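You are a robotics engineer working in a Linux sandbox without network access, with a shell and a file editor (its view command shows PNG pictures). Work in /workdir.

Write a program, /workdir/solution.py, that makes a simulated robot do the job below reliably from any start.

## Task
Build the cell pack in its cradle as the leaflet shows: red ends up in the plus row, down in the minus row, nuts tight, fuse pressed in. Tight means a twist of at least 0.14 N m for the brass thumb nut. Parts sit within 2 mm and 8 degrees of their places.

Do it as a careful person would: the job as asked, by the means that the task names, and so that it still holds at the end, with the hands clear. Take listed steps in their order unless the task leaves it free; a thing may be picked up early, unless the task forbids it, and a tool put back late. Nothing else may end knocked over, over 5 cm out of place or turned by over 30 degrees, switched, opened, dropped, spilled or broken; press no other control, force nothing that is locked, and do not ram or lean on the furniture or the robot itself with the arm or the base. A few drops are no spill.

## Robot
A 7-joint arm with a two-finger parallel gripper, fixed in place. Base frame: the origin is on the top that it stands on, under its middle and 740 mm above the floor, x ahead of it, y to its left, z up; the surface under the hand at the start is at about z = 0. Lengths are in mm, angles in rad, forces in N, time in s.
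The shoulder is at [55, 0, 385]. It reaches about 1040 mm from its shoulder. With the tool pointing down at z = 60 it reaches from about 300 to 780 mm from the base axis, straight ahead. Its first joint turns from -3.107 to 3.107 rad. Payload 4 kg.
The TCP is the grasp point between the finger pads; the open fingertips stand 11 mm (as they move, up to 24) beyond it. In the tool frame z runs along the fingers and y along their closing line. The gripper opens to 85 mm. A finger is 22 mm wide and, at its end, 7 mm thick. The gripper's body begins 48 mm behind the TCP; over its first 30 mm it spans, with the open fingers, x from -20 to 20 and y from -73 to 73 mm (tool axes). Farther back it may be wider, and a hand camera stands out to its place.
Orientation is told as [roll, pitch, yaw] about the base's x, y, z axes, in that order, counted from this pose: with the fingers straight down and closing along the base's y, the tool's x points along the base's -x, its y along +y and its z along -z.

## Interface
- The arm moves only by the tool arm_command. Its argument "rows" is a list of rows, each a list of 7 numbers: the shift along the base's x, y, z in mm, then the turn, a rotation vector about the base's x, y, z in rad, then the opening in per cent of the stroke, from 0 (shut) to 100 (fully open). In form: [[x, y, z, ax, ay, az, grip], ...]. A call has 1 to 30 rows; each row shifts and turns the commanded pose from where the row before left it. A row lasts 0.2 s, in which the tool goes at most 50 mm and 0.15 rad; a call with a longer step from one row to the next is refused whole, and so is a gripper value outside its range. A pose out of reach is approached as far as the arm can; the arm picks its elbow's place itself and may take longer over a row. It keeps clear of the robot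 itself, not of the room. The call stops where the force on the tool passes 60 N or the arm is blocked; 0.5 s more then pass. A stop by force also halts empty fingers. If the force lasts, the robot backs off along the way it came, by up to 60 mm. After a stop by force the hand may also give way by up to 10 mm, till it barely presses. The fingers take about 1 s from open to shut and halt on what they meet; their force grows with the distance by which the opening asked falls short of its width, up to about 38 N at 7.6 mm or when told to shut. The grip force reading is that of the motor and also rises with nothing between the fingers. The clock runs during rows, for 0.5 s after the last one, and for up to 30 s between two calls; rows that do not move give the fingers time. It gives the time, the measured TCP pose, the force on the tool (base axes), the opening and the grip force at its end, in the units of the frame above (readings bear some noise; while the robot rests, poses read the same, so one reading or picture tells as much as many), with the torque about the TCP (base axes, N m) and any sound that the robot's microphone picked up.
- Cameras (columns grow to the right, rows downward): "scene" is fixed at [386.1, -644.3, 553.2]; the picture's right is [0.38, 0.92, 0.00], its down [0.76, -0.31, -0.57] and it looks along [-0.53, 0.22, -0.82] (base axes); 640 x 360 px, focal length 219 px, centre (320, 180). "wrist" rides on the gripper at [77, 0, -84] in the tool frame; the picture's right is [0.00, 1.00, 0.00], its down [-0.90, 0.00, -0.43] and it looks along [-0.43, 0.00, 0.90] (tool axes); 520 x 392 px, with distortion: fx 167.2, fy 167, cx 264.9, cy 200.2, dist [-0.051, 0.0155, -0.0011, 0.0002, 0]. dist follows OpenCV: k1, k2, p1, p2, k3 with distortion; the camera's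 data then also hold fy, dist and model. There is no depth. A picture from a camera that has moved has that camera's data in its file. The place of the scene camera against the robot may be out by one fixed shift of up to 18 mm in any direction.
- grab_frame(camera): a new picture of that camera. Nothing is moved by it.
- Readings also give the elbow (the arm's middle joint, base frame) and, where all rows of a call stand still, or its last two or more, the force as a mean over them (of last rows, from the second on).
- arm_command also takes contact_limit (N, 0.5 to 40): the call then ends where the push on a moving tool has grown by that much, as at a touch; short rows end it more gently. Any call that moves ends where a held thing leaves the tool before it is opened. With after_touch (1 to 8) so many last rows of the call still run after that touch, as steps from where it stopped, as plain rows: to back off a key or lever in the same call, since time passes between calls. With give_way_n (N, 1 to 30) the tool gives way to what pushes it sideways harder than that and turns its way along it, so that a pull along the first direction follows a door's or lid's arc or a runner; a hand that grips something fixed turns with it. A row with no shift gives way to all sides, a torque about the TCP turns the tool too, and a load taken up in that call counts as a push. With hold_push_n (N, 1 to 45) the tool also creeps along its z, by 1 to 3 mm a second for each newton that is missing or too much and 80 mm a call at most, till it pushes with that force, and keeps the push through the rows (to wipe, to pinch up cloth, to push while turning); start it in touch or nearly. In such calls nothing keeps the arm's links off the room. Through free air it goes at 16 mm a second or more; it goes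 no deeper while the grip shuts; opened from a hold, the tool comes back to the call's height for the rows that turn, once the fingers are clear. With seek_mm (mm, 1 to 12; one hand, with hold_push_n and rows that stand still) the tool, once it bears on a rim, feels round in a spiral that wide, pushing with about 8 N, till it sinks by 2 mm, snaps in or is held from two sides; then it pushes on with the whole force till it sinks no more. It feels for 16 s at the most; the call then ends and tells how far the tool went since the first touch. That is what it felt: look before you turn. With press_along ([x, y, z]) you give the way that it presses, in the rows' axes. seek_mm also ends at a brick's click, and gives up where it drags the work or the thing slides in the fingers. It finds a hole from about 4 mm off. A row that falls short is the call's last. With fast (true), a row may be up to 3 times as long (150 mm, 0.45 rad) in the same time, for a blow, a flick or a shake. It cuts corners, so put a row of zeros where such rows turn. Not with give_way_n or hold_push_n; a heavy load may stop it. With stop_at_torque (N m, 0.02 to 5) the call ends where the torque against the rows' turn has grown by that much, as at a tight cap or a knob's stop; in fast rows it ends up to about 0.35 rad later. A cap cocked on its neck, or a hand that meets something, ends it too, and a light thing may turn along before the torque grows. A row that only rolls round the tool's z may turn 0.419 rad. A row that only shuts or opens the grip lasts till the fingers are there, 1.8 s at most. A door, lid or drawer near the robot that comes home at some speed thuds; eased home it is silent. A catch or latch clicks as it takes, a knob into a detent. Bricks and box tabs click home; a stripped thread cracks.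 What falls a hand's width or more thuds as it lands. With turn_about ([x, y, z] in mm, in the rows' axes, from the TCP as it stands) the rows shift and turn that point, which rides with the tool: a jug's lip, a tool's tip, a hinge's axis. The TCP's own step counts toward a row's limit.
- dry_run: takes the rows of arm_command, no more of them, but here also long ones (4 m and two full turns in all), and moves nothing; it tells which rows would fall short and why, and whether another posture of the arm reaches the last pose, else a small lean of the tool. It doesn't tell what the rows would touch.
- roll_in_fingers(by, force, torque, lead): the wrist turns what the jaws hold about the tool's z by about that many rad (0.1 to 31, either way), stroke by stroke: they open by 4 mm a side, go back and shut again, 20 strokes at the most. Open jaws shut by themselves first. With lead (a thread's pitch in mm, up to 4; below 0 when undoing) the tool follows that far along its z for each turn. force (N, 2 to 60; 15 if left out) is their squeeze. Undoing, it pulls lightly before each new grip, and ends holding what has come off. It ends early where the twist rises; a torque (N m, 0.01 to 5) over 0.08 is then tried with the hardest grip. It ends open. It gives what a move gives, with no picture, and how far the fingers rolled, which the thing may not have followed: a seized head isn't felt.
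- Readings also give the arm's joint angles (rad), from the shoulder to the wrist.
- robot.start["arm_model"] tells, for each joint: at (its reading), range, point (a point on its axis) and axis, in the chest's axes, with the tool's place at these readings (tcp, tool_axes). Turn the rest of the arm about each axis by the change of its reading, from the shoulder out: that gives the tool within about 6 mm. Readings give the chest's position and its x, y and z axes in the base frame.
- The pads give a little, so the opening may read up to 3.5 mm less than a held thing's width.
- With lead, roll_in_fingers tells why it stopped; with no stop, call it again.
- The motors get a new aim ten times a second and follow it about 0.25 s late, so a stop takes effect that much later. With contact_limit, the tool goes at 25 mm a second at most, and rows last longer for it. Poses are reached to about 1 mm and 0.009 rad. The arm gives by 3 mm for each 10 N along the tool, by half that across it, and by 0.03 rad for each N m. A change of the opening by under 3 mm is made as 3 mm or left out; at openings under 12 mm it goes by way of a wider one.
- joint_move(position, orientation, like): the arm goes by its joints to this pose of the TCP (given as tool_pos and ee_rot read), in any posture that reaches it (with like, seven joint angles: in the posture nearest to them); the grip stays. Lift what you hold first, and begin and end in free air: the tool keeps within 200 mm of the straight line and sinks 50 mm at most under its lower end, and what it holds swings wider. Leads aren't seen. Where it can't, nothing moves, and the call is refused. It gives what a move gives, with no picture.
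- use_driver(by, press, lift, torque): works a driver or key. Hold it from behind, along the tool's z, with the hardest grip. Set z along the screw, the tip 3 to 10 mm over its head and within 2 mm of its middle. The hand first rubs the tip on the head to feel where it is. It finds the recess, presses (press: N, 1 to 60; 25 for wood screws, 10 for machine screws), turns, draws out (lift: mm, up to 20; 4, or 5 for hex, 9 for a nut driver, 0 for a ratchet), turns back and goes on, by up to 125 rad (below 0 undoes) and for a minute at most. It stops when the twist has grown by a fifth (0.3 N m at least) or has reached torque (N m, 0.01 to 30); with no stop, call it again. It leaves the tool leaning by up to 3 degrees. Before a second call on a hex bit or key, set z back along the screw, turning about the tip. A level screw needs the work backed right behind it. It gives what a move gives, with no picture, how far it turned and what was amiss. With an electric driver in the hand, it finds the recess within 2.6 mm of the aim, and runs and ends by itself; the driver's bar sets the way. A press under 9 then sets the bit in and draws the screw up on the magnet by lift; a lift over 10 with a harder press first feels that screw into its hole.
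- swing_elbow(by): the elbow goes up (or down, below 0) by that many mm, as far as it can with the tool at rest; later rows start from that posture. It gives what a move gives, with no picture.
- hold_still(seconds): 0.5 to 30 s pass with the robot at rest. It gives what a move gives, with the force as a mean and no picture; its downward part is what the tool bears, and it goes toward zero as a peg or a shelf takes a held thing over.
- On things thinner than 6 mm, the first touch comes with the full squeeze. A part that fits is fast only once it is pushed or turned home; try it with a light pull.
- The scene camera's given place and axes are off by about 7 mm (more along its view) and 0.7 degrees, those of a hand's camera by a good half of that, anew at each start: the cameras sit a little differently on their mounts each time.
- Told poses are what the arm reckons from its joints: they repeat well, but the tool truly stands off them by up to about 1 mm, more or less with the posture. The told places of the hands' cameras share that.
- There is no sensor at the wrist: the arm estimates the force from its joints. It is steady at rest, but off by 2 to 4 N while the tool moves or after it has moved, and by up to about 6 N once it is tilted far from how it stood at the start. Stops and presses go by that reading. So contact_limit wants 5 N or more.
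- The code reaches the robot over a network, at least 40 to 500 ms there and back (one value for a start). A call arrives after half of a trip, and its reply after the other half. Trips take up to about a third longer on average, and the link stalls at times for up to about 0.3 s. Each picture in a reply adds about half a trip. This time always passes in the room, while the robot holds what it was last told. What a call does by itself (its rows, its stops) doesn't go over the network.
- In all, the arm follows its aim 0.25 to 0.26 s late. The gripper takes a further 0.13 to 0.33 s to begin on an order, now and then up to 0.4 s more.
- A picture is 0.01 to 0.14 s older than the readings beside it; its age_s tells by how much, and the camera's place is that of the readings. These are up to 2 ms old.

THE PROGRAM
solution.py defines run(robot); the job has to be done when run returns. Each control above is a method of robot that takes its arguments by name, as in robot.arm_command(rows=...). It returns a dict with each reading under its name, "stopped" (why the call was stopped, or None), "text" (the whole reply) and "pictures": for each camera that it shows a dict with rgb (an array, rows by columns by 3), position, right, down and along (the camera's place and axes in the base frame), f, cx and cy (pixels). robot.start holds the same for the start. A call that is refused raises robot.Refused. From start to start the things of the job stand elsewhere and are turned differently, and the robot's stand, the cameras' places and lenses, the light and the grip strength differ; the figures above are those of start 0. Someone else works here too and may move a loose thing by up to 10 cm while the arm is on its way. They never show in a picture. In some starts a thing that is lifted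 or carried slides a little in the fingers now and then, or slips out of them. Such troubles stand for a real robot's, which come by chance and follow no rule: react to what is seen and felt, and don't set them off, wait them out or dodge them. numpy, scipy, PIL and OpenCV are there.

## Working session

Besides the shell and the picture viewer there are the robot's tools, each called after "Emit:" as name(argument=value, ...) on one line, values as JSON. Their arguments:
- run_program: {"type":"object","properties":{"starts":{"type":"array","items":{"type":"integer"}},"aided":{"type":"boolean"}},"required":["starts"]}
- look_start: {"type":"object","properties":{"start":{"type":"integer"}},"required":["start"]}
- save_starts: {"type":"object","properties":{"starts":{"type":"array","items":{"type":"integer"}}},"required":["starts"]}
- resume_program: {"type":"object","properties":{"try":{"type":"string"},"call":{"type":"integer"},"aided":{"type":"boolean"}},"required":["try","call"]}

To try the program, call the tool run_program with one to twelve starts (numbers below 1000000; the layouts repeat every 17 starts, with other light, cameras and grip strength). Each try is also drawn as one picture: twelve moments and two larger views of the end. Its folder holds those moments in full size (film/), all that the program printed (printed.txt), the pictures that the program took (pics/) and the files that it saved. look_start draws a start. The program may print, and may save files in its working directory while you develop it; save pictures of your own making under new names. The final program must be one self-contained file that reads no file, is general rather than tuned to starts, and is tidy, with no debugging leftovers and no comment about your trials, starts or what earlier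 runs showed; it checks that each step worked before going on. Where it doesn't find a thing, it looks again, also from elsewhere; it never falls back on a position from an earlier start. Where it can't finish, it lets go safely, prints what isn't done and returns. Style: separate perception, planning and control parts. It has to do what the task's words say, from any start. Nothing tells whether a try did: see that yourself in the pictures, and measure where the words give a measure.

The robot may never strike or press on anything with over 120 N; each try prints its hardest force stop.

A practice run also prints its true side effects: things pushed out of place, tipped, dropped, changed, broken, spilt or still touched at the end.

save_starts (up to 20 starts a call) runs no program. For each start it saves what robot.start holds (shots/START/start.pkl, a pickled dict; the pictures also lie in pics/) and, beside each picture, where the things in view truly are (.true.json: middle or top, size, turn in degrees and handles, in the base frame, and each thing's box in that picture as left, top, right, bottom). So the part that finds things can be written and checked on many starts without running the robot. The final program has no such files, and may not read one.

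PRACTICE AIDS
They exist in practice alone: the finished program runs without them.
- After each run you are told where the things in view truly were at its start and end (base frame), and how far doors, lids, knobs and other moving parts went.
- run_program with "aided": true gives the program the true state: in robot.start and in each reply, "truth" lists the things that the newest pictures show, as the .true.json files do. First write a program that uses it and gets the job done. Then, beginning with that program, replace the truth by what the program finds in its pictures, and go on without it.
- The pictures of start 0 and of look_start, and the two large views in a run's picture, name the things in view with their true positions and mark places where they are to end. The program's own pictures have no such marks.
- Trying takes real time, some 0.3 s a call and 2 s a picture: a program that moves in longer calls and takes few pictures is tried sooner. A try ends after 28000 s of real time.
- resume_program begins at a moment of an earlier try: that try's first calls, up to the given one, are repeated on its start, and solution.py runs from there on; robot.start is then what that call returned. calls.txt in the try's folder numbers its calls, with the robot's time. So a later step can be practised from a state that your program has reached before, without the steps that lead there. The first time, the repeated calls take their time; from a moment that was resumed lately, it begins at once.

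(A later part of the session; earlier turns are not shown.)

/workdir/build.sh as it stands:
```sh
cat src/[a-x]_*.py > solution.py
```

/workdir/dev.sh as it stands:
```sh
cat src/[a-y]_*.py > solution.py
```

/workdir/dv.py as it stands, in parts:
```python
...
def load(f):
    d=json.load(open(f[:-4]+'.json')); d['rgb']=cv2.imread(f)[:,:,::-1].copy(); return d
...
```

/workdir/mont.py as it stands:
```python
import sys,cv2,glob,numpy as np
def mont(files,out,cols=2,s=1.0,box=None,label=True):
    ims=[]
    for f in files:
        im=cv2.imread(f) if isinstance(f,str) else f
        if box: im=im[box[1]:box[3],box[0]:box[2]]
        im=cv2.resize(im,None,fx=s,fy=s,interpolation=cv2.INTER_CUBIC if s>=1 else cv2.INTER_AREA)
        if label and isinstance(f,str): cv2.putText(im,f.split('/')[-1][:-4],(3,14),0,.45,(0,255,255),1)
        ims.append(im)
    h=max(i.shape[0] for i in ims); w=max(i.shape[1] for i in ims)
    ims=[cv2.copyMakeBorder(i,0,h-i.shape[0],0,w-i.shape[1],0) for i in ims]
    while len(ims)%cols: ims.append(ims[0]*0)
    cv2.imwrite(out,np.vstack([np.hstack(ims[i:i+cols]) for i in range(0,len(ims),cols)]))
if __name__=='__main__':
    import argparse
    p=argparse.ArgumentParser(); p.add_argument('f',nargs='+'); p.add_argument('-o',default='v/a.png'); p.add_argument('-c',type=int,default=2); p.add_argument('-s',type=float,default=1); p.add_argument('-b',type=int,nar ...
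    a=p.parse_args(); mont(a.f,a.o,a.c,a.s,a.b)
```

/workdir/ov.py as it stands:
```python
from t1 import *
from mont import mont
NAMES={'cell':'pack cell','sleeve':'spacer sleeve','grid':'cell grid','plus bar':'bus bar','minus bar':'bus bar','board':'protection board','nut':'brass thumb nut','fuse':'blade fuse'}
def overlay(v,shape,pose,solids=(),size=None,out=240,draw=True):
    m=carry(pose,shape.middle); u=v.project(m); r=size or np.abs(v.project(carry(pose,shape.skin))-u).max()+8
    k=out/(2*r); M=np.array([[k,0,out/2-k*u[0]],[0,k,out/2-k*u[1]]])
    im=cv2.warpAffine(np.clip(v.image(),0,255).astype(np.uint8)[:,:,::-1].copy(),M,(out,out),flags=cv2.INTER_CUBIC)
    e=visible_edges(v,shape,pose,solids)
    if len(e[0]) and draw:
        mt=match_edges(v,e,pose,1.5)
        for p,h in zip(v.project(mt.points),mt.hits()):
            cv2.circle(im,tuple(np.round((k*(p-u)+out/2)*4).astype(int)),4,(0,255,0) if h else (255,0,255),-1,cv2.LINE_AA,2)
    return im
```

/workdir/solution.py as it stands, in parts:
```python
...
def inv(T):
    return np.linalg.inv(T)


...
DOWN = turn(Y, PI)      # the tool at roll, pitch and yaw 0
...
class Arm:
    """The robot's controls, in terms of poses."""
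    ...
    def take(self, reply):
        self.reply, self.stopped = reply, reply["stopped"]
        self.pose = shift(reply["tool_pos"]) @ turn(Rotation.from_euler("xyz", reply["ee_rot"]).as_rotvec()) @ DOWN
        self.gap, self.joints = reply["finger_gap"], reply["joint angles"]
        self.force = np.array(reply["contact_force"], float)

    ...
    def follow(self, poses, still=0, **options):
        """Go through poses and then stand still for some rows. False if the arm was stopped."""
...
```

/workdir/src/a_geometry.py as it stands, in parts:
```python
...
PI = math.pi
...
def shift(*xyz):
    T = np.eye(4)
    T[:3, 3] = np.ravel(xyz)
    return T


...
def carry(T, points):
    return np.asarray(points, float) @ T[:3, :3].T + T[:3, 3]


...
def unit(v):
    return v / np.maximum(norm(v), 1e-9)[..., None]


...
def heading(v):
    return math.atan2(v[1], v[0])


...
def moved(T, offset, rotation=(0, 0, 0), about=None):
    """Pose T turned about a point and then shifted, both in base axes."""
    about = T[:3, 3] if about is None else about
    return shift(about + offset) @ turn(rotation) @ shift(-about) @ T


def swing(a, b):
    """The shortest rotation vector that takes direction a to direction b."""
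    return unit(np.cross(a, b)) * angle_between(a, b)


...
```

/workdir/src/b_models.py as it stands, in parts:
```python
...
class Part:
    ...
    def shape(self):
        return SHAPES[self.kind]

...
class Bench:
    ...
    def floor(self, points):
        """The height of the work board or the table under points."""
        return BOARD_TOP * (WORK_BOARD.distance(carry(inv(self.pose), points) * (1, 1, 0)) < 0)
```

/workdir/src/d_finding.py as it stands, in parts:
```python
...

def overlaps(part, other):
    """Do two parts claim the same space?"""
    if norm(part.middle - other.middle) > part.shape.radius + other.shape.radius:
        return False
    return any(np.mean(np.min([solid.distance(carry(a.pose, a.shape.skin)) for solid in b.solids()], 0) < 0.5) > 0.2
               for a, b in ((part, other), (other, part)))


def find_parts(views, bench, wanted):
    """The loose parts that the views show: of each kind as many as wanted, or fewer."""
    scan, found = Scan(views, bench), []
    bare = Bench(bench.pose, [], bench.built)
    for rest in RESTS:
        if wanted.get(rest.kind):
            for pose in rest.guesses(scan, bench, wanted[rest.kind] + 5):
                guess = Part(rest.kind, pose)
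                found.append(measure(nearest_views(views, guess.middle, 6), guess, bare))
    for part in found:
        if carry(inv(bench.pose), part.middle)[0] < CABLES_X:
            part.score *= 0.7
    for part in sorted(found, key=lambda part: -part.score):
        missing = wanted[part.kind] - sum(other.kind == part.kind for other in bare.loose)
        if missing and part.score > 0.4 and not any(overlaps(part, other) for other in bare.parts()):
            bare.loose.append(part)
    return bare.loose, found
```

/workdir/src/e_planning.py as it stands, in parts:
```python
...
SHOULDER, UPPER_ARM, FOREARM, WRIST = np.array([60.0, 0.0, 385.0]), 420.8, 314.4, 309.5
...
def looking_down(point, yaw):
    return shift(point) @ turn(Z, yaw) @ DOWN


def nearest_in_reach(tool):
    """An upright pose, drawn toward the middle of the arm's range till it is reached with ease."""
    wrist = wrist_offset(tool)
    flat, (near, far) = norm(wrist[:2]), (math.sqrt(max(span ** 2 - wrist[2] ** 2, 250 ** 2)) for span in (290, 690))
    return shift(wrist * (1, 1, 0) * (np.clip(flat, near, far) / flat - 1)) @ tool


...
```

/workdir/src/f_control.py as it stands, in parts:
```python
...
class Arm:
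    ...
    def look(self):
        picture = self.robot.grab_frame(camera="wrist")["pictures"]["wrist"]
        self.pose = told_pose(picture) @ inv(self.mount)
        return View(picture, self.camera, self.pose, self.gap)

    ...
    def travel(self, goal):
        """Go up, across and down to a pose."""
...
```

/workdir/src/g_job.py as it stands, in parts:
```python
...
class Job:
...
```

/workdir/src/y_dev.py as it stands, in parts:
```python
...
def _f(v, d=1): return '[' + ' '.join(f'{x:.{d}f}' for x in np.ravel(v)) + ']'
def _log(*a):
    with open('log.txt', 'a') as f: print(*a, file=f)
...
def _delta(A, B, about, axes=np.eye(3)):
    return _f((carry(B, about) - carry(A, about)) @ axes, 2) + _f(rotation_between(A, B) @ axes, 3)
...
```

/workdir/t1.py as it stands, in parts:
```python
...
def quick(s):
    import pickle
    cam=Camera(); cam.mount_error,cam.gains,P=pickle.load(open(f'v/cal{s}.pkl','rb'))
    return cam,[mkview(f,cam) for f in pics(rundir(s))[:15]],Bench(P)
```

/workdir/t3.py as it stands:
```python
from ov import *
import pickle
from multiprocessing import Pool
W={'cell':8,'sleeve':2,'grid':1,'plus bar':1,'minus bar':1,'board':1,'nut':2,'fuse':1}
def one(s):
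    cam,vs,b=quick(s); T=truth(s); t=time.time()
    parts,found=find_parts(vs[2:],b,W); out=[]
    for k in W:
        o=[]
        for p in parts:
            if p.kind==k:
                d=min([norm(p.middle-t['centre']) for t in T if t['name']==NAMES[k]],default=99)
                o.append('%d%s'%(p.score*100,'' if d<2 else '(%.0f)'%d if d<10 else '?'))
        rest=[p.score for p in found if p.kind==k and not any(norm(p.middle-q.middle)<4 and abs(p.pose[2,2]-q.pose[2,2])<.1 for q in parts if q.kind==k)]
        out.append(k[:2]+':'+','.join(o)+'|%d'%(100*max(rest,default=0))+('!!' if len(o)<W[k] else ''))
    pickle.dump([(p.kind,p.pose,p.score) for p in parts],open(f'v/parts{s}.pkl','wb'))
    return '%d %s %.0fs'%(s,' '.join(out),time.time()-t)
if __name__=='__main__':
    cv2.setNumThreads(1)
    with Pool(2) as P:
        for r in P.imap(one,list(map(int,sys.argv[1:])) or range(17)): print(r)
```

```bash
cd /workdir && python3 - <<'E'
s=open('src/d_finding.py').read()
s=s.replace('''def overlaps(part, other):''','''def levelled(part, bench):
    """The part level and on the floor, in so far as it is within the error of measuring from that."""
    pose, extents = part.pose, np.ptp(part.shape.skin, axis=0) / 2
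    for axis, extent in enumerate(extents):
        direction = pose[:3, axis]
        if abs(direction[2]) * extent < 1.3:
            pose = moved(pose, 0 * Z, swing(direction, unit(direction * (1, 1, 0))), part.middle)
    skin = carry(pose, part.shape.skin)
    heights = skin[:, 2] - bench.floor(skin)
    above = heights[heights > -4].min(initial=9)
    return Part(part.kind, shift(-above * Z) @ pose if above < 2 else pose, part.score)


def overlaps(part, other):''')
s=s.replace("            bare.loose.append(part)\n","            bare.loose.append(levelled(part, bench))\n")
open('src/d_finding.py','w').write(s)
E
OMP_NUM_THREADS=1 python3 t3.py | grep -c "(";  python3 - <<'E'
from ov import *
import pickle
for s in range(17):
    cam,vs,b=quick(s); o=[]
    for k,P,sc in pickle.load(open(f'v/parts{s}.pkl','rb')):
        p=Part(k,P); sk=carry(P,p.shape.skin); h=sk[:,2].min()
        if min(abs(h),abs(h-10))>0.01 or np.abs(P[2,:3]).max()<0.9999: o.append('%s z%.1f %s'%(k,h,np.degrees(np.arcsin(P[2,:3].clip(-1,1))).round().astype(int)))
    print(s,'; '.join(o))
E
```

```text
3
0 grid z10.0 [ 0  9 81]; board z17.2 [ 0  0 90]; minus bar z10.0 [-5  0 85]; plus bar z16.6 [ 0  0 90]
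1 grid z10.0 [ 0 -8 82]; board z16.4 [ 0  0 90]; fuse z10.0 [-11  79   0]; minus bar z16.9 [ 0  0 90]
2 grid z17.2 [ 0  0 90]; board z16.5 [ 0  0 90]; plus bar z17.5 [ 0  0 90]
3 grid z16.9 [ 0  0 90]; board z16.6 [ 0  0 90]; cell z0.0 [-21  69   0]; fuse z10.0 [11 79  0]
4 grid z17.1 [ 0  0 90]; board z16.5 [ 0  0 90]; fuse z10.0 [-8 82  0]; minus bar z10.0 [ -4 -19  71]
5 grid z10.0 [-3 -4 85]; board z16.8 [ 0  0 90]; fuse z10.0 [-12  78   0]; minus bar z17.6 [ 0  0 90]
6 grid z10.0 [-2 -5 84]; fuse z10.0 [-10  80   0]; board z16.6 [ 0  0 90]; plus bar z17.0 [ 0  0 90]
7 grid z10.0 [ 3 -5 84]; board z17.1 [ 0  0 90]; minus bar z10.0 [ -4 -14  76]
8 grid z17.5 [ 0  0 90]; board z17.3 [ 0  0 90]; fuse z10.0 [-9 78 -9]; minus bar z10.0 [ -3 -21  69]
9 grid z10.0 [ 0  8 82]; board z16.8 [ 0  0 90]; fuse z10.0 [16 74  0]; minus bar z17.3 [ 0  0 90]
10 grid z9.4 [-3 -6 83]; board z16.9 [ 0  0 90]; fuse z0.0 [34 54 11]
11 grid z17.0 [ 0  0 90]; board z16.6 [ 0  0 90]; fuse z0.0 [16 74  0]; plus bar z16.8 [ 0  0 90]
12 board z16.7 [ 0  0 90]; fuse z10.0 [-15  75   0]
13 grid z10.0 [-3  0 87]; board z16.4 [ 0  0 90]; fuse z0.0 [  0  68 -22]; nut z10.0 [  0 -12  78]; plus bar z16.9 [ 0  0 90]
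14 board z17.1 [ 0  0 90]; grid z10.0 [-5  0 85]; fuse z10.0 [-10  69 -18]; minus bar z10.0 [-4  0 86]
15 grid z10.0 [ 0  7 83]; board z16.8 [ 0  0 90]; minus bar z17.4 [ 0  0 90]; fuse z0.0 [ 0 70 20]
16 grid z10.0 [ 0 11 79]; fuse z10.0 [  0  67 -23]; board z17.1 [ 0  0 90]; sleeve z2.9 [ 0 81 -9]
```

```bash
cd /workdir && cat >> src/y_dev.py <<'E'
_first = Job.first_survey
def _fs(self):
    _first(self)
    _log('mount', _f(self.arm.camera.mount_error[:3, 3]), 't', self.arm.reply['clock'], [(p.kind, round(p.score, 2)) for p in self.bench.loose])
    import pickle
    f = [p for p in self.bench.loose if p.kind == 'fuse'][0]; V = []
    for k in (-1.9, -0.9, 0.2, 1.2, 2.2):
        az = heading(f.middle - SHOULDER); T = looking_down(f.middle * (1, 1, 0) + (0, 0, 0), az + PI + k)
        T = shift(0, 0, 128) @ T @ shift(-55, 0, 0)
        self.arm.travel(nearest_in_reach(T)); v = self.arm.look(); V.append((v.raw, v.told, v.tool))
    pickle.dump((V, self.arm.camera.mount_error, self.arm.camera.gains, f.pose), open('fuse.pkl', 'wb'))
Job.first_survey = _fs
E
sh dev.sh; python3 -c "import solution"
```

```text
(no output)
```

Emit:
run_program(starts=[5])

```text
start 5: the program ran to its end; ended at 701 s after 472 calls; force stops 0; side effects: none; picture: runs/010_start5/film.png
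truly, at the start (base frame, mm): pack cell middle [269.0, 121.0, 33.0], turned -16.0 degrees; pack cell middle [194.0, 251.0, 43.0], turned 0.0 degrees; pack cell middle [236.0, 209.0, 43.0], turned 0.0 degrees; pack cell middle [82.0, 313.0, 43.0], turned 99.0 degrees; pack cell middle [524.0, 209.0, 43.0], turned 0.0 degrees; pack cell middle [664.0, 286.0, 43.0], turned -68.0 degrees; pack cell middle [499.0, 122.0, 33.0], turned 96.0 degrees; pack cell middle [566.0, 251.0, 43.0], turned 0.0 degrees; spacer sleeve middle [347.0, 137.0, 22.0], turned 99.0 degrees; bus bar middle [160.0, 450.0, 18.0], turned -175.0 degrees; spacer sleeve middle [489.0, 278.0, 32.0], turned -84.0 degrees; bus bar middle [166.0, 339.0, 25.0], turned 67.0 degrees; cell grid middle [400.0, 391.0, 21.0], turned -54.0 degrees; protection board middle [555.0, 385.0, 23.0], turned -5.0 degrees; brass thumb nut middle [401.0, 316.0, 15.0], turned 117.0 degrees; brass thumb nut middle [521.0, 327.0, 15.0], turned 174.0 degrees
truly, at the end (base frame, mm): pack cell middle [392.0, 241.0, 49.0], turned -15.0 degrees; pack cell middle [414.0, 241.0, 49.0], turned 56.0 degrees; pack cell middle [345.0, 241.0, 49.0], turned 169.0 degrees; pack cell middle [368.0, 241.0, 49.0], turned 123.0 degrees; spacer sleeve middle [438.0, 255.0, 50.0], turned 130.0 degrees; bus bar middle [380.0, 271.0, 89.0], turned 0.0 degrees; cell grid middle [380.0, 255.0, 78.0], turned 0.0 degrees; protection board middle [380.0, 255.0, 90.0], turned 0.0 degrees; brass thumb nut middle [495.0, 242.0, 19.0], turned 2.0 degrees; brass thumb nut middle [322.0, 256.0, 97.0], turned 174.0 degrees; blade fuse middle [634.0, 176.0, 13.0], turned -165.0 degrees; cell holder middle [380.0, 255.0, 53.0], turned 0.0 degrees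; cell pack work board middle [380.0, 305.0, 13.0], turned 0.0 degrees; cell pack leaflet middle [380.0, 572.0, 133.0], turned 0.0 degrees
```

```bash
cd /workdir && ls runs/010_start5 | head -8; cat runs/010_start5/printed.txt; cut -c1-330 runs/010_start5/log.txt
```

```text
calls.txt
film
film.png
fuse.pkl
log.txt
ov001_hover.png
ov002_above.png
ov003_hand.png
mount [1.2 0.3 -4.2] t 42.1 [('cell', 0.95), ('grid', 0.93), ('sleeve', 0.92), ('cell', 0.92), ('cell', 0.91), ('board', 0.91), ('cell', 0.9), ('nut', 0.9), ('cell', 0.88), ('cell', 0.88), ('cell', 0.87), ('nut', 0.87), ('cell', 0.87), ('sleeve', 0.86), ('fuse', 0.86), ('plus bar', 0.72), ('minus bar', 0.61)]

PLAN plus cell 1 [664.0 286.0 42.5] cost 0.79 tilt 0.00 0.00 twist 1.75 -0.70
hover score 0.84 [-0.03 0.11 -0.02][-0.001 -0.001 0.000]
above share 0.89 [0.07 -0.12 -0.04][-0.003 -0.001 -0.000]
shut gap 18.0 39.2 F [0.5 0.5 0.5] T [-0.01, 0.08, -0.07] t 83.5
hand share 0.77 [-0.15 0.43 -0.83][-0.007 -0.004 0.001] cradle 0.99 [0.31 0.12 0.00][0.000 0.000 -0.000]
entry off [-0.47 1.37 0.66][-0.002 0.003 -0.004] refit 0.77 [0.39 0.05 -0.67][0.002 -0.009 0.000] cradle 0.97 [0.05 -0.21 0.00][0.000 0.000 -0.001]
touch [-0.19 -1.44 6.31][0.006 -0.002 0.006] None F [0.0 1.1 -0.5] gap 18.0 t 98.5 {}
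down [-0.29 -2.14 1.81][0.004 -0.002 0.006] stopped in row 5: the force on the tool changed by as much as was asked; the commanded pose now lies on the row's line, as far along as the tool got F [-0.8 0.7 0.7] gap 18.0 t 100.2 {'stopped in row 5': "the force on the tool changed by as much as was asked; the commanded pose now lie
after score 0.82 [0.67 -0.22 1.31][0.003 -0.001 0.000]

PLAN plus cell 2 [498.8 122.2 32.5] cost 0.44 tilt 0.00 0.00 twist -0.71 -0.66
hover score 0.70 [0.18 -0.23 -0.03][0.003 0.002 0.000]
above share 0.84 [-0.13 -0.03 -0.06][0.002 0.003 0.000]
shut gap 18.0 39.0 F [0.0 0.1 1.1] T [0.11, 0.06, -0.12] t 119.1
hand share 0.70 [0.32 0.92 -0.07][-0.004 0.008 0.000] cradle 1.00 [-0.01 0.08 0.00][0.000 0.000 -0.002]
entry off [0.68 0.64 -0.45][-0.001 0.006 -0.006] refit 0.72 [0.34 0.16 -0.63][0.003 -0.012 0.000] cradle 0.80 [0.15 -0.27 0.00][0.000 0.000 -0.000]
touch [-0.13 -0.41 10.93][0.001 0.000 0.003] stopped in row 9: the force on the tool changed by as much as was asked; the commanded pose now lies on the row's line, as far along as the tool got F [0.0 0.1 -1.9] gap 18.0 t 131.0 {'stopped in row 9': "the force on the tool changed by as much as was asked; the commanded pose now li
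seek [-1.33 0.09 0.83][-0.008 -0.012 -0.022] None F [3.6 -6.0 6.7] gap 18.0 t 148.9 {'mean force': [0.36, -1.63, 6.66], 'the tool went since the first touch': [-0.9, 0.8, -0.2]}
after score 0.83 [0.04 -0.22 1.60][0.007 0.001 -0.000]

PLAN plus cell 3 [268.6 121.3 32.5] cost 1.73 tilt 0.28 0.28 twist -0.08 -0.37
hover score 0.78 [0.10 -0.33 -0.05][0.001 0.005 -0.000]
above share 0.84 [-0.21 0.08 -0.08][0.000 0.002 0.000]
shut gap 18.4 38.7 F [-0.3 0.7 -1.0] T [-0.11, 0.06, 0.08] t 168.5
hand share 0.67 [-0.36 1.34 -0.52][0.005 -0.026 -0.004] cradle 1.00 [-0.57 0.33 0.00][0.000 0.000 -0.001]
entry off [0.38 0.50 -0.55][0.001 0.002 0.001] refit 0.66 [0.70 0.33 -0.23][0.005 0.018 -0.003] cradle 0.78 [-0.46 0.22 0.00][0.000 0.000 -0.000]
touch [-0.61 -0.20 11.54][-0.000 0.001 0.001] stopped in row 11: the force on the tool changed by as much as was asked; the commanded pose now lies on the row's line, as far along as the tool got F [-0.7 -0.7 -0.2] gap 18.4 t 180.8 {'stopped in row 11': "the force on the tool changed by as much as was asked; the commanded pose n
seek [0.59 0.00 1.44][-0.003 0.011 0.002] stopped in row 3: it sank and bears again, or is held from two sides; the commanded pose is now the measured one F [0.0 0.4 1.9] gap 18.4 t 184.4 {'mean force': [-1.72, -0.33, 5.75], 'the tool went since the first touch': [0.7, -0.2, -10.0], 'stopped in row 3': 'it sank and bears again, 
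down [0.59 0.00 1.44][-0.003 0.011 0.004] stopped in row 3: the force on the tool changed by as much as was asked; the commanded pose now lies on the row's line, as far along as the tool got F [-1.2 0.0 1.1] gap 18.4 t 185.8 {'stopped in row 3': "the force on the tool changed by as much as was asked; the commanded pose now lies 
after score 0.90 [0.22 0.04 1.46][-0.001 0.011 -0.000]

PLAN plus cell 4 [81.8 313.2 42.5] cost 0.43 tilt 0.00 0.00 twist -0.75 -0.60
hover score 0.75 [0.27 -0.00 -0.00][0.000 0.002 0.000]
above share 0.78 [0.09 0.10 -0.02][-0.001 0.002 0.000]
shut gap 18.0 39.0 F [0.9 1.2 -1.0] T [-0.02, 0.14, 0.11] t 203.8
hand share 0.61 [0.46 0.72 -0.63][-0.014 0.002 -0.001] cradle 1.00 [-0.12 0.35 0.00][0.000 0.000 0.001]
entry off [-0.10 0.53 0.18][-0.000 0.005 0.001] refit 0.69 [0.49 0.03 -0.38][0.004 -0.016 0.000] cradle 1.00 [-0.25 0.30 0.00][0.000 0.000 0.001]
touch [0.36 -0.79 7.12][0.002 -0.010 0.003] None F [1.0 -0.5 0.5] gap 18.0 t 217.3 {}
down [-0.44 -0.49 1.72][-0.003 -0.006 0.003] stopped in row 5: the force on the tool changed by as much as was asked; the commanded pose now lies on the row's line, as far along as the tool got F [0.0 -0.5 1.0] gap 18.0 t 219.0 {'stopped in row 5': "the force on the tool changed by as much as was asked; the commanded pose now li
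after score 0.86 [0.31 0.65 1.75][0.003 -0.007 0.000]

PLAN minus cell 1 [193.9 251.2 42.5] cost 1.27 tilt 0.14 0.14 twist -0.34 -0.53
hover score 0.87 [0.22 -0.17 0.02][-0.000 0.001 0.000]
above share 0.66 [-0.33 -0.07 -0.01][-0.001 0.002 -0.000]
shut gap 18.0 38.6 F [-0.6 0.0 1.3] T [-0.04, -0.19, 0.0] t 239.2
hand share 0.76 [-0.85 1.36 1.10][0.000 0.003 -0.002] cradle 1.00 [-0.39 0.53 0.00][0.000 0.000 -0.002]
entry off [0.69 -0.13 0.33][-0.003 -0.004 -0.006] refit 0.68 [-0.60 0.14 0.63][0.005 0.003 -0.002] cradle 0.94 [-0.33 0.09 0.00][0.000 0.000 0.000]
touch [-1.10 -1.52 6.15][0.003 -0.003 0.002] None F [-0.6 0.8 0.1] gap 18.0 t 251.5 {}
down [-0.80 -0.82 0.15][0.003 -0.003 0.002] stopped in row 5: the force on the tool changed by as much as was asked; the commanded pose now lies on the row's line, as far along as the tool got F [-0.7 -1.2 0.4] gap 18.0 t 253.4 {'stopped in row 5': "the force on the tool changed by as much as was asked; the commanded pose now li
after score 0.88 [0.32 0.11 0.80][-0.001 0.008 0.000]

PLAN minus cell 2 [566.1 251.2 42.5] cost 0.64 tilt 0.00 0.00 twist -0.72 -0.72
hover score 0.96 [-0.50 -0.21 0.02][0.001 -0.000 -0.000]
above share 0.70 [0.41 -0.08 -0.01][0.002 0.001 0.000]
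shut gap 18.0 38.5 F [0.5 0.6 -0.1] T [0.01, 0.03, -0.02] t 273.0
hand share 0.71 [-0.19 1.00 1.76][0.000 0.008 0.001] cradle 1.00 [-0.40 0.42 0.00][0.000 0.000 0.000]
entry off [-0.33 1.70 0.09][0.001 -0.001 -0.002] refit 0.72 [0.27 0.04 -0.16][0.002 0.002 -0.000] cradle 1.00 [-0.22 0.34 0.00][0.000 0.000 0.001]
touch [-0.57 -0.88 6.67][-0.001 -0.003 -0.002] None F [-1.6 1.2 0.1] gap 18.0 t 285.5 {}
down [-0.67 -0.98 -0.73][-0.001 -0.003 -0.000] None F [1.0 -0.4 6.3] gap 18.0 t 287.2 {}
after score 0.93 [-0.04 0.34 0.71][0.011 -0.005 0.000]

PLAN minus cell 3 [523.7 209.1 42.5] cost 0.65 tilt 0.00 0.00 twist -0.74 -0.69
hover score 0.95 [-0.06 0.03 0.01][0.001 -0.000 -0.000]
above share 0.70 [-0.01 -0.22 -0.01][0.001 0.002 0.000]
shut gap 18.4 38.6 F [-0.5 1.1 -0.6] T [-0.13, -0.25, -0.03] t 307.1
hand share 0.57 [-0.53 1.35 1.93][-0.001 0.004 0.003] cradle 1.00 [-0.12 0.41 0.00][0.000 0.000 0.001]
entry off [0.23 0.69 0.37][-0.003 0.003 -0.001] refit 0.73 [-0.22 0.01 0.21][0.004 0.006 -0.000] cradle 1.00 [-0.00 0.30 0.00][0.000 0.000 0.000]
touch [-0.84 -0.65 9.27][0.002 -0.010 0.000] stopped in row 12: the force on the tool changed by as much as was asked; the commanded pose now lies on the row's line, as far along as the tool got F [-1.5 0.4 -0.3] gap 18.4 t 319.7 {'stopped in row 12': "the force on the tool changed by as much as was asked; the commanded pose now
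seek [-0.44 -0.85 -0.93][-0.008 -0.001 0.000] stopped in row 3: it sank and bears again, or is held from two sides; the commanded pose is now the measured one F [-1.7 1.5 0.4] gap 18.4 t 323.2 {'mean force': [-2.39, -0.09, 5.43], 'the tool went since the first touch': [0.2, -0.4, -10.0], 'stopped in row 3': 'it sank and bears ag
after score 0.91 [0.08 -0.44 0.72][0.003 -0.003 -0.000]

PLAN minus cell 4 [235.8 209.1 42.5] cost 1.31 tilt 0.14 0.14 twist -0.28 -0.49
hover score 0.95 [0.01 -0.03 -0.01][0.000 0.001 0.000]
above share 0.54 [0.55 -0.40 -0.03][-0.001 0.001 0.000]
shut gap 18.4 38.8 F [-1.0 0.1 -0.8] T [0.07, -0.18, 0.11] t 341.6
hand share 0.56 [-0.81 0.71 1.65][-0.006 -0.000 0.001] cradle 1.00 [-0.36 0.58 0.00][0.000 0.000 0.001]
entry off [0.40 1.07 0.26][0.000 -0.001 -0.001] refit 0.74 [-0.10 0.02 0.12][0.001 0.015 -0.000] cradle 1.00 [0.01 0.22 0.00][0.000 0.000 0.000]
touch [-0.45 -1.06 7.06][-0.001 0.003 -0.000] None F [-1.9 0.7 0.2] gap 18.4 t 354.2 {}
down [-0.35 -0.86 -0.54][-0.001 0.001 0.001] stopped in row 5: the force on the tool changed by as much as was asked; the commanded pose now lies on the row's line, as far along as the tool got F [-1.7 0.8 1.2] gap 18.4 t 356.2 {'stopped in row 5': "the force on the tool changed by as much as was asked; the commanded pose now li
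after score 0.92 [0.35 -0.12 0.79][0.006 0.000 0.000]

PLAN sleeve 1 [489.2 278.0 32.0] cost 0.55 tilt 0.00 0.00 twist -0.84 -0.77
hover score 0.80 [-0.10 -0.09 -0.00][0.000 -0.000 0.000]
above share 0.84 [0.45 -0.14 -0.01][-0.000 0.001 0.000]
shut gap 12.0 38.7 F [0.6 0.4 -0.7] T [0.03, 0.08, -0.12] t 375.4
hand share 0.89 [0.21 0.98 0.00][-0.003 0.003 0.002] cradle 0.96 [-0.10 0.44 -0.00][0.000 0.000 0.002]
entry off [0.19 0.91 0.29][-0.004 0.000 -0.004] refit 0.89 [0.08 0.05 -0.32][0.000 -0.007 -0.000] cradle 0.96 [-0.14 0.42 0.00][0.000 0.000 0.001]
touch [-0.14 -0.31 61.99][-0.004 -0.001 -0.003] None F [0.6 0.9 0.6] gap 12.0 t 387.1 {}
down [0.46 -0.31 57.99][-0.004 -0.001 -0.003] stopped in row 5: the force on the tool changed by as much as was asked; the commanded pose now lies on the row's line, as far along as the tool got F [0.1 0.1 0.8] gap 12.0 t 388.7 {'stopped in row 5': "the force on the tool changed by as much as was asked; the commanded pose now li
after score 0.25 [0.16 -1.32 -0.42][-0.018 -0.002 0.000]

PLAN sleeve 2 [346.9 137.4 22.0] cost 0.64 tilt 0.00 0.00 twist -0.91 -0.60
hover score 0.72 [0.12 -0.49 -0.00][0.002 -0.001 -0.000]
above share 0.94 [0.25 -0.26 -0.01][0.001 0.000 0.000]
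shut gap 12.8 38.9 F [-0.7 0.8 -1.2] T [0.03, -0.13, -0.12] t 407.8
hand share 0.95 [0.44 1.35 -0.23][-0.002 0.001 -0.000] cradle 1.00 [0.22 0.47 0.00][0.000 0.000 0.000]
entry off [0.19 0.41 0.05][-0.001 0.002 -0.003] refit 0.98 [0.40 0.08 -0.54][0.003 -0.004 0.000] cradle 1.00 [-0.03 0.49 0.00][0.000 0.000 0.000]
touch [0.13 -0.34 61.83][-0.001 0.001 0.007] None F [0.1 0.9 -1.5] gap 12.8 t 419.3 {}
down [0.13 -0.24 58.23][0.001 0.001 0.007] stopped in row 4: the force on the tool changed by as much as was asked; the commanded pose now lies on the row's line, as far along as the tool got F [-0.9 1.3 0.6] gap 12.8 t 420.9 {'stopped in row 4': "the force on the tool changed by as much as was asked; the commanded pose now lies
after score 0.90 [0.87 -0.40 0.01][0.002 0.002 0.000]

PLAN grid [399.8 391.0 21.0] cost 1.16 tilt 0.08 0.00 twist -1.97 -0.67
hover score 0.92 [-0.18 -0.09 -0.03][-0.001 -0.001 -0.001]
above share 0.96 [0.13 0.04 -0.02][0.001 -0.000 0.000]
shut gap 56.0 37.4 F [-2.9 0.7 2.0] T [-0.1, -0.26, -0.04] t 439.6
hand share 0.80 [-0.40 1.03 0.11][0.004 -0.006 -0.000] cradle 0.74 [0.01 0.21 0.00][0.000 0.000 0.001]
entry off [0.51 1.15 0.43][0.003 0.006 0.001] refit 0.76 [0.09 0.02 -0.17][0.000 0.002 -0.000] cradle 1.00 [-0.18 0.19 0.00][0.000 0.000 -0.000]
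touch [-0.36 -0.76 18.28][-0.009 -0.001 0.002] None F [-0.7 0.6 -0.2] gap 56.0 t 451.9 {}
down [0.24 -0.66 -0.32][-0.007 0.001 0.002] stopped in row 9: the force on the tool changed by as much as was asked; the commanded pose now lies on the row's line, as far along as the tool got F [0.8 0.6 0.8] gap 56.0 t 454.7 {'stopped in row 9': "the force on the tool changed by as much as was asked; the commanded pose now lies
after score 0.70 [0.52 -0.15 -0.20][-0.002 0.005 -0.000]

PLAN plus bar [160.2 450.5 17.5] cost 1.78 tilt 0.00 0.00 twist -1.27 -0.65
hover score 0.60 [0.12 -0.17 -0.01][0.000 -0.001 -0.001]
above share 0.72 [-0.28 -0.08 0.03][0.001 0.004 -0.001]
shut gap 11.6 39.0 F [0.5 0.5 -0.2] T [0.01, -0.03, -0.14] t 474.3
hand share 0.63 [-0.30 0.52 -0.23][-0.010 -0.003 -0.002] cradle 0.00 [0.26 -0.00 0.00][0.000 0.000 -0.000]
entry off [-0.00 0.82 0.58][-0.005 0.001 -0.000] refit 0.74 [-0.03 0.01 0.20][-0.000 0.002 -0.000] cradle 0.07 [0.51 0.37 0.00][0.000 0.000 0.000]
touch [0.74 -0.15 1.22][0.006 0.002 0.001] stopped in row 10: the force on the tool changed by as much as was asked; the commanded pose now lies on the row's line, as far along as the tool got F [-0.5 -0.5 0.3] gap 11.6 t 486.6 {'stopped in row 10': "the force on the tool changed by as much as was asked; the commanded pose now l
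down [0.74 -0.05 1.02][0.007 0.004 0.001] stopped in row 3: the force on the tool changed by as much as was asked; the commanded pose now lies on the row's line, as far along as the tool got F [-0.3 -0.1 -0.4] gap 11.6 t 488.1 {'stopped in row 3': "the force on the tool changed by as much as was asked; the commanded pose now lie
after score 0.82 [0.57 0.92 1.31][0.002 0.002 -0.002]

PLAN minus bar [166.2 339.2 24.9] cost 1.82 tilt 0.00 0.00 twist -0.09 -0.70
hover score 0.77 [0.21 0.33 0.01][-0.001 -0.000 0.003]
above share 0.88 [-0.00 -0.08 -0.11][0.001 -0.001 -0.005]
shut gap 11.6 38.9 F [0.6 0.3 -1.9] T [0.04, -0.08, -0.08] t 508.3
hand share 0.81 [-1.07 0.34 2.57][-0.002 -0.032 0.005] cradle 0.00 [0.43 -0.00 0.00][0.000 0.000 -0.000]
entry off [0.33 0.27 -0.12][-0.001 0.001 -0.001] refit 0.87 [-0.02 0.04 0.13][0.001 -0.001 0.001] cradle 0.00 [0.00 0.00 0.00][0.000 0.000 0.000]
touch [0.21 -0.26 -0.98][0.006 -0.002 0.000] stopped in row 11: the force on the tool changed by as much as was asked; the commanded pose now lies on the row's line, as far along as the tool got F [-0.5 0.2 1.8] gap 11.6 t 521.3 {'stopped in row 11': "the force on the tool changed by as much as was asked; the commanded pose now 
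after score 0.59 [0.32 0.58 -0.65][0.003 0.014 -0.003]

PLAN board [555.2 385.0 22.1] cost 0.68 tilt 0.00 0.00 twist -0.75 -0.67
hover score 0.66 [0.14 0.25 0.06][0.001 0.002 -0.001]
above share 0.73 [-0.25 -0.40 0.20][0.001 0.002 -0.001]
shut gap 54.0 37.3 F [-0.1 0.6 -1.4] T [0.09, 0.03, -0.02] t 539.9
hand share 0.76 [-0.55 1.03 -0.26][0.008 0.002 -0.002] cradle 0.07 [1.05 0.11 0.00][0.000 0.000 0.000]
entry off [0.10 0.42 0.39][0.001 0.003 -0.003] refit 0.75 [0.08 0.03 -0.08][0.002 0.001 -0.001] cradle 0.20 [0.48 0.17 0.00][0.000 0.000 0.000]
touch [-0.12 -0.96 5.64][-0.002 -0.006 0.006] None F [0.7 1.1 0.1] gap 54.0 t 551.8 {}
down [-0.32 -0.86 0.04][-0.002 0.001 0.006] None F [-0.2 0.9 6.9] gap 54.0 t 553.5 {}
after score 0.52 [-0.46 -0.21 -0.29][0.005 0.004 0.006]

PLAN nut 1 [521.1 327.0 15.0] cost 0.70 tilt 0.00 0.00 twist -0.96 -0.77
hover score 0.91 [0.14 0.05 -0.02][0.000 0.000 -0.000]
above share 0.75 [-0.18 -0.11 -0.01][-0.000 0.000 0.000]
shut gap 19.2 38.8 F [1.0 1.0 -0.8] T [0.02, 0.02, -0.1] t 574.7
hand share 0.65 [-2.72 1.05 2.34][-0.012 -0.079 -0.002] cradle 0.00 [0.00 0.00 0.00][0.000 0.000 0.000]
entry off [-0.28 0.67 0.67][0.007 0.006 -0.003] refit 0.75 [0.48 0.19 0.51][0.000 -0.018 0.000] cradle 0.00 [0.00 0.00 0.00][0.000 0.000 0.000]
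touch [0.05 -1.45 5.88][0.004 -0.005 -0.001] None F [0.0 1.4 3.3] gap 19.2 t 586.2 {}
roll [-4.15 -2.25 9.18][0.063 -0.001 -0.660] the grip shut on nothing F [-0.6 0.4 -0.6] gap 0.0 t 629.6 {'mean force': [-0.64, 0.61, -0.59], 'fingers rolled': 6.51, 'strokes': 4}
roll [-4.15 -2.25 9.18][0.063 -0.001 -0.660] the jaws are shut, and hold nothing F [-0.7 0.3 -0.7] gap 0.0 t 631.8 {'mean force': [-0.66, 0.29, -0.66], 'fingers rolled': 0.0, 'strokes': 0}
roll [-4.15 -2.25 9.18][0.063 -0.001 -0.660] the jaws are shut, and hold nothing F [-0.7 0.3 -0.7] gap 0.0 t 634.0 {'mean force': [-0.7, 0.3, -0.67], 'fingers rolled': 0.0, 'strokes': 0}
roll [-4.15 -2.25 9.18][0.063 -0.001 -0.660] the jaws are shut, and hold nothing F [-0.7 0.4 -0.7] gap 0.0 t 636.2 {'mean force': [-0.72, 0.32, -0.68], 'fingers rolled': 0.0, 'strokes': 0}
roll [-4.15 -2.25 9.18][0.063 -0.001 -0.660] the jaws are shut, and hold nothing F [-0.7 0.3 -0.7] gap 0.0 t 638.4 {'mean force': [-0.77, 0.38, -0.69], 'fingers rolled': 0.0, 'strokes': 0}
after score 0.70 [-0.90 0.73 2.48][0.002 0.002 -0.000]

PLAN nut 2 [401.0 315.9 15.0] cost 0.79 tilt 0.00 0.00 twist -2.09 -2.17
hover score 0.90 [-0.03 0.09 -0.02][0.000 -0.000 0.000]
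above share 0.07 [1.25 0.67 -0.00][-0.000 0.000 0.000]
shut gap 19.2 38.9 F [-0.8 0.1 -2.1] T [0.13, -0.19, -0.13] t 659.4
hand share 0.96 [-2.37 0.43 3.41][-0.008 -0.061 -0.002] cradle 0.97 [-0.25 0.53 0.00][0.000 0.000 -0.004]
entry off [0.48 0.44 -0.14][0.004 -0.009 0.000] refit 0.98 [-1.33 -0.05 1.67][0.001 -0.035 0.000] cradle 0.94 [-0.15 0.46 0.00][0.000 0.000 -0.004]
touch [-0.88 0.21 5.64][-0.001 0.001 0.002] None F [-0.3 0.3 0.1] gap 19.2 t 669.7 {}
roll [-0.38 0.11 3.34][-0.017 0.136 2.088] the grip shut on nothing F [0.2 0.2 0.1] gap 0.0 t 689.0 {'mean force': [0.19, 0.19, 0.08], 'fingers rolled': 1.047, 'strokes': 1}
roll [-0.38 0.11 3.34][-0.017 0.136 2.088] the jaws are shut, and hold nothing F [0.2 0.1 0.1] gap 0.0 t 691.2 {'mean force': [0.21, 0.17, 0.09], 'fingers rolled': 0.0, 'strokes': 0}
roll [-0.38 0.11 3.34][-0.017 0.136 2.088] the jaws are shut, and hold nothing F [0.2 0.1 0.1] gap 0.0 t 693.4 {'mean force': [0.23, 0.16, 0.07], 'fingers rolled': 0.0, 'strokes': 0}
roll [-0.38 0.11 3.34][-0.017 0.136 2.088] the jaws are shut, and hold nothing F [0.3 0.2 0.1] gap 0.0 t 695.6 {'mean force': [0.28, 0.14, 0.05], 'fingers rolled': 0.0, 'strokes': 0}
roll [-0.38 0.11 3.34][-0.017 0.136 2.088] the jaws are shut, and hold nothing F [0.3 0.2 0.0] gap 0.0 t 697.8 {'mean force': [0.29, 0.13, 0.04], 'fingers rolled': 0.0, 'strokes': 0}
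after score 0.00 [0.17 -0.19 -0.10][0.000 0.000 -0.000]
```

View /workdir/runs/010_start5/film.png

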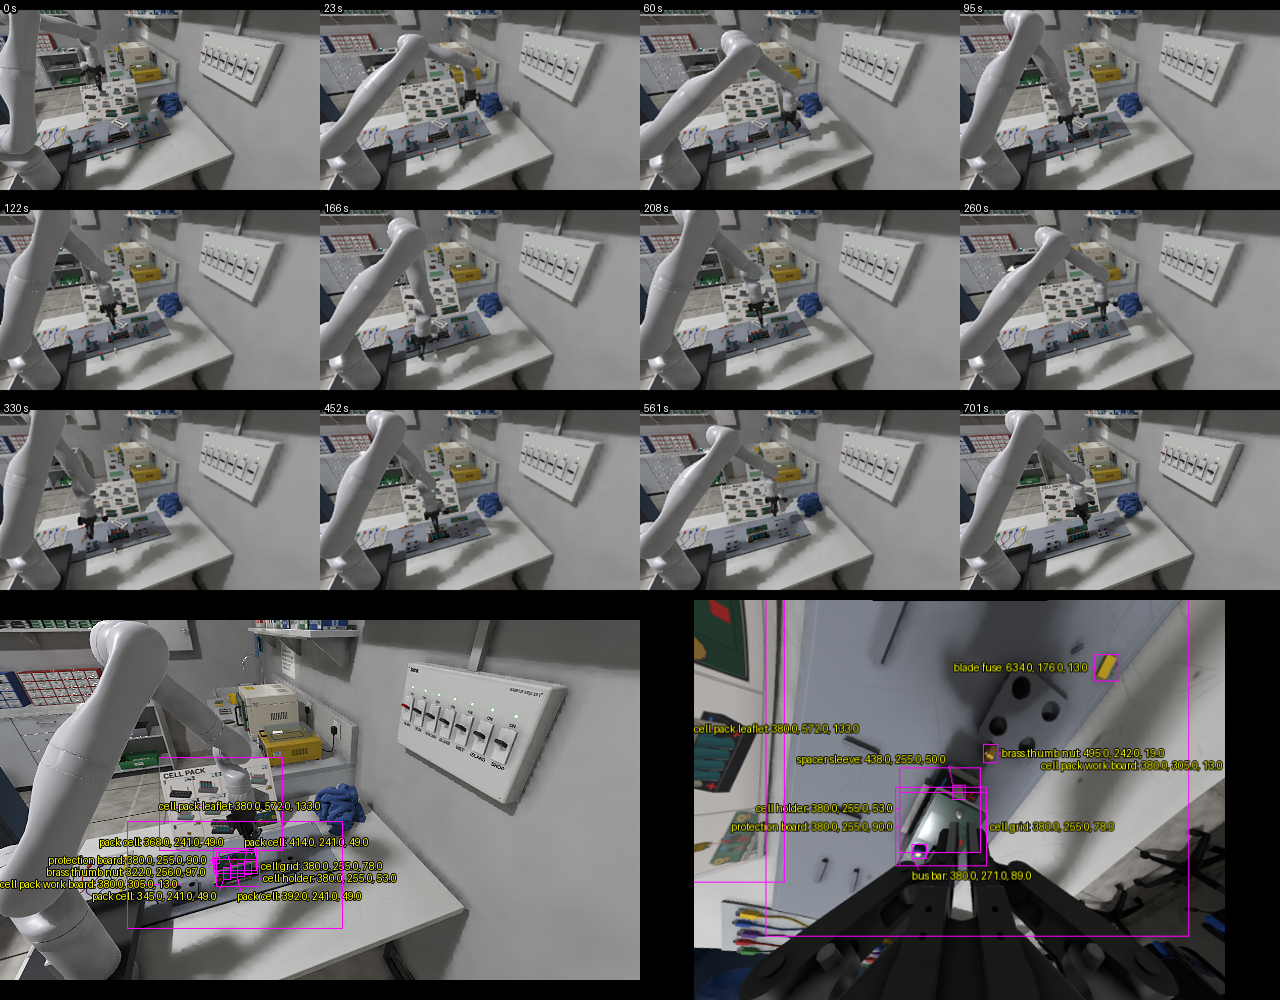

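```bash
cd /workdir && sed -n '1,3p;36,58p' runs/010_start5/calls.txt | cut -c1-260; cat runs/010_start5/pics/000_wrist.json; ls runs/010_start5/pics | wc -l;  ls runs/010_start5/pics | tail -4
```

```text
1 5.0 s arm_command
2 5.2 s grab_frame
3 8.4 s arm_command
36 63.5 s grab_frame
37 66.4 s arm_command
38 66.6 s grab_frame
39 70.2 s arm_command
40 70.4 s grab_frame
41 71.8 s arm_command
42 72.8 s arm_command
43 73.7 s arm_command
44 74.6 s arm_command
45 75.5 s arm_command
46 75.7 s grab_frame
47 78.1 s arm_command
48 79.1 s arm_command
49 80.0 s arm_command
50 80.9 s arm_command
51 81.8 s arm_command
52 83.5 s arm_command
53 89.2 s arm_command
54 89.4 s grab_frame
55 91.3 s arm_command
56 92.2 s arm_command
57 93.1 s arm_command
58 94.1 s arm_command
{"position": [252.2, 439.7, 410.7], "right": [0.001, 1.0, -0.0001], "down": [0.9031, -0.0009, 0.4295], "along": [0.4295, -0.0005, -0.9031], "f": 167.2, "cx": 264.9, "cy": 200.2, "fy": 167.0, "dist": [-0.051, 0.0155, -0.0011, 0.0002, 0], "model": "radial", "age_s": 0.09}202
509_wrist.json
509_wrist.png
519_wrist.json
519_wrist.png
```

```bash
cd /workdir && python3 mont.py $(ls runs/010_start5/ov*.png | sed -n '1,5p;21,25p;41,45p;51,80p') -c 10 -s 0.45
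```

```text
(no output)
```

View /workdir/v/a.png

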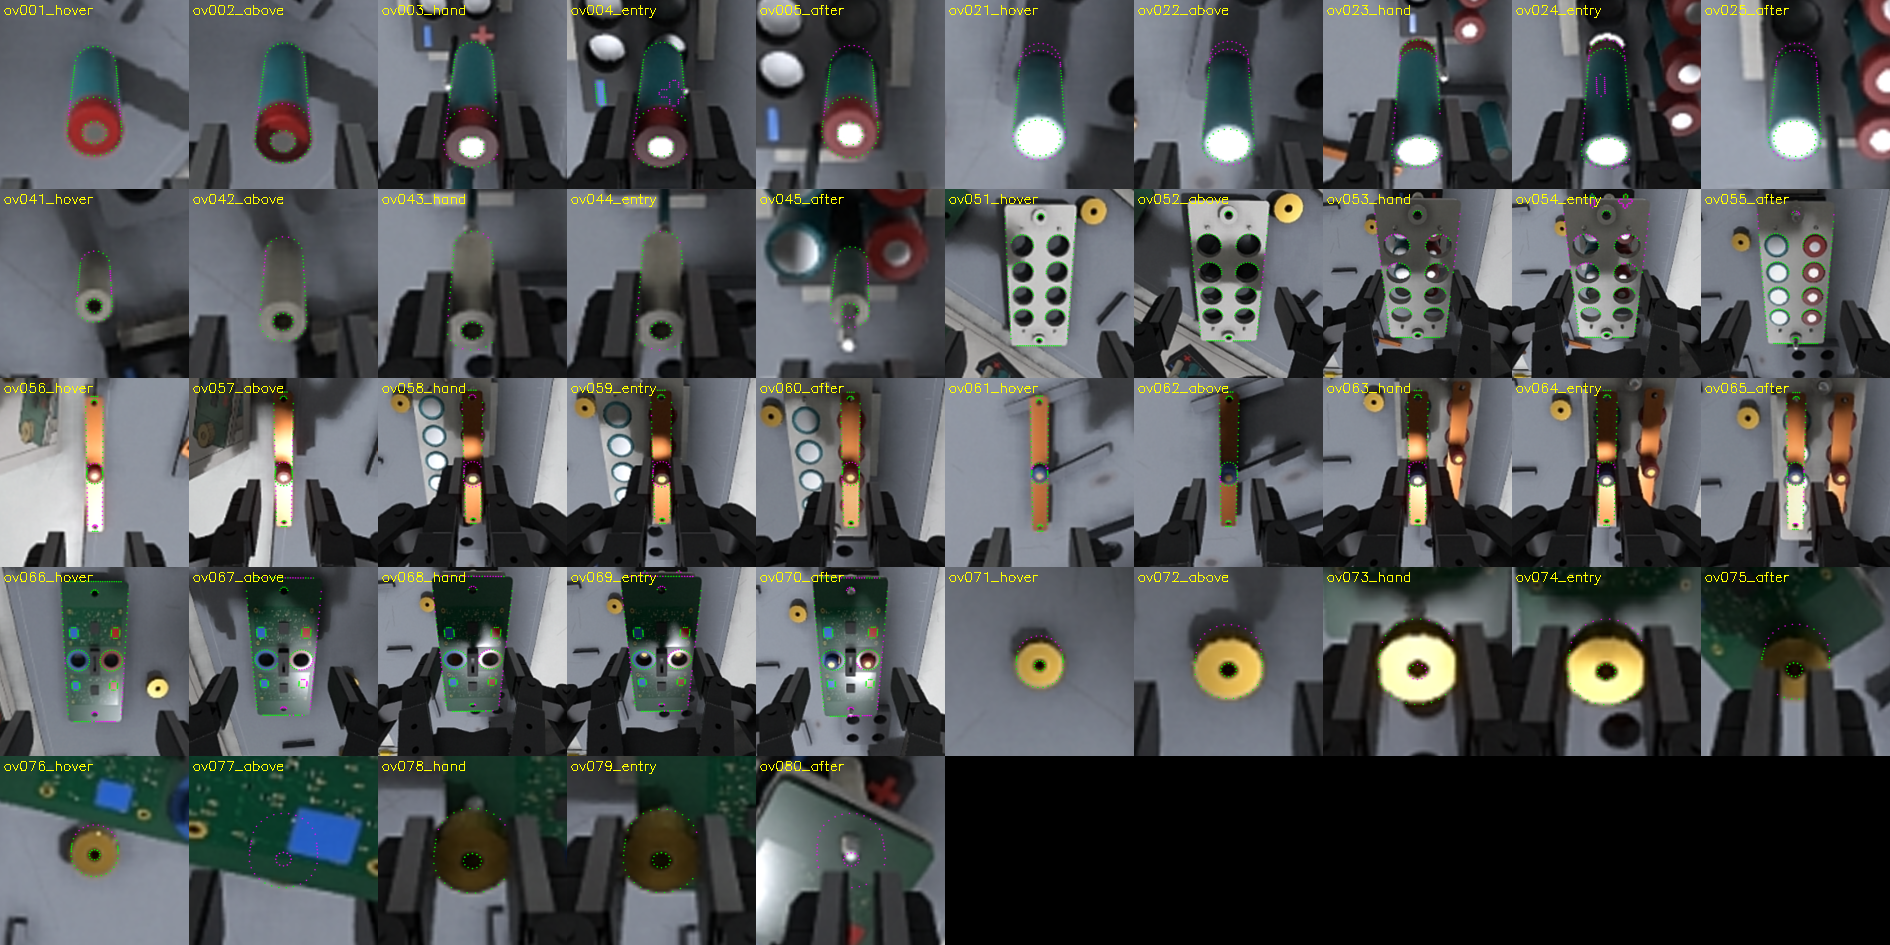

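```bash
cd /workdir
cat > exp1.py <<'E'
def run(robot):
    a=Arm(robot); G=looking_down((345,240,125),PI)
    def rep(tag,cmd):
        P=a.pose.copy(); v=a.look(); a.pose=P
        _log(tag,_delta(cmd,P,0*Z),'pic',_delta(P,v.tool,0*Z),_f(a.joints,3),_f(a.force))
    def rep2(tag,cmd): _log(tag,_delta(cmd,a.pose,0*Z),_f(a.joints,3),_f(a.force))
    _log(a.mount.round(4))
    v=a.look(); _log((inv(shift(robot.start['tool_pos'])@DOWN)@v.told).round(4))
    a.take(robot.start)
    a.travel(G); rep('arrive',G)
    a.follow([],still=5); rep('still',G)
    def rel(*rows):
        a.take(robot.arm_command(rows=[[float(x) for x in r]+[0]*(6-len(r))+[100] for r in rows]))
    for d in (X,-X,Y,-Y,Z,-Z,Z,Z):
        rel(d*10,d*10,-d*10,-d*10); rep2('from '+_f(d,0),G)
    rep('x',G)
    for k in range(12):
        rel(-Z); rep2('down %d'%(k+1),shift(-Z*(k+1))@G)
    rel(Z*12); rep2('up',G)
    for k in range(4):
        rel(*[-Z]*5); rep2('down5 %d'%(k+1),shift(-Z*5*(k+1))@G)
    rel(Z*20); rep2('up',G)
    for rep_ in range(3):
        rel(Z*10,-Z*10)
        for k in range(8):
            rel(0.25*Y); rep2('y %.2f'%(.25*(k+1)),shift(.25*(k+1)*Y)@G)
        rel(-2*Y)
        break
    for k in range(8):
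        rel(0.25*X); rep2('x %.2f'%(.25*(k+1)),shift(.25*(k+1)*X)@G)
    rel(-2*X)
    for k in range(8):
        rel([0,0,0,0.002]); rep2('rx',moved(G,0*Z,X*.002*(k+1)))
    rel([0,0,0,-.016])
    for k in range(3):
        a.take(robot.hold_still(seconds=2)); rep2('hold',G)
E
cat src/[a-y]_*.py exp1.py > solution.py
```

```text
(no output)
```

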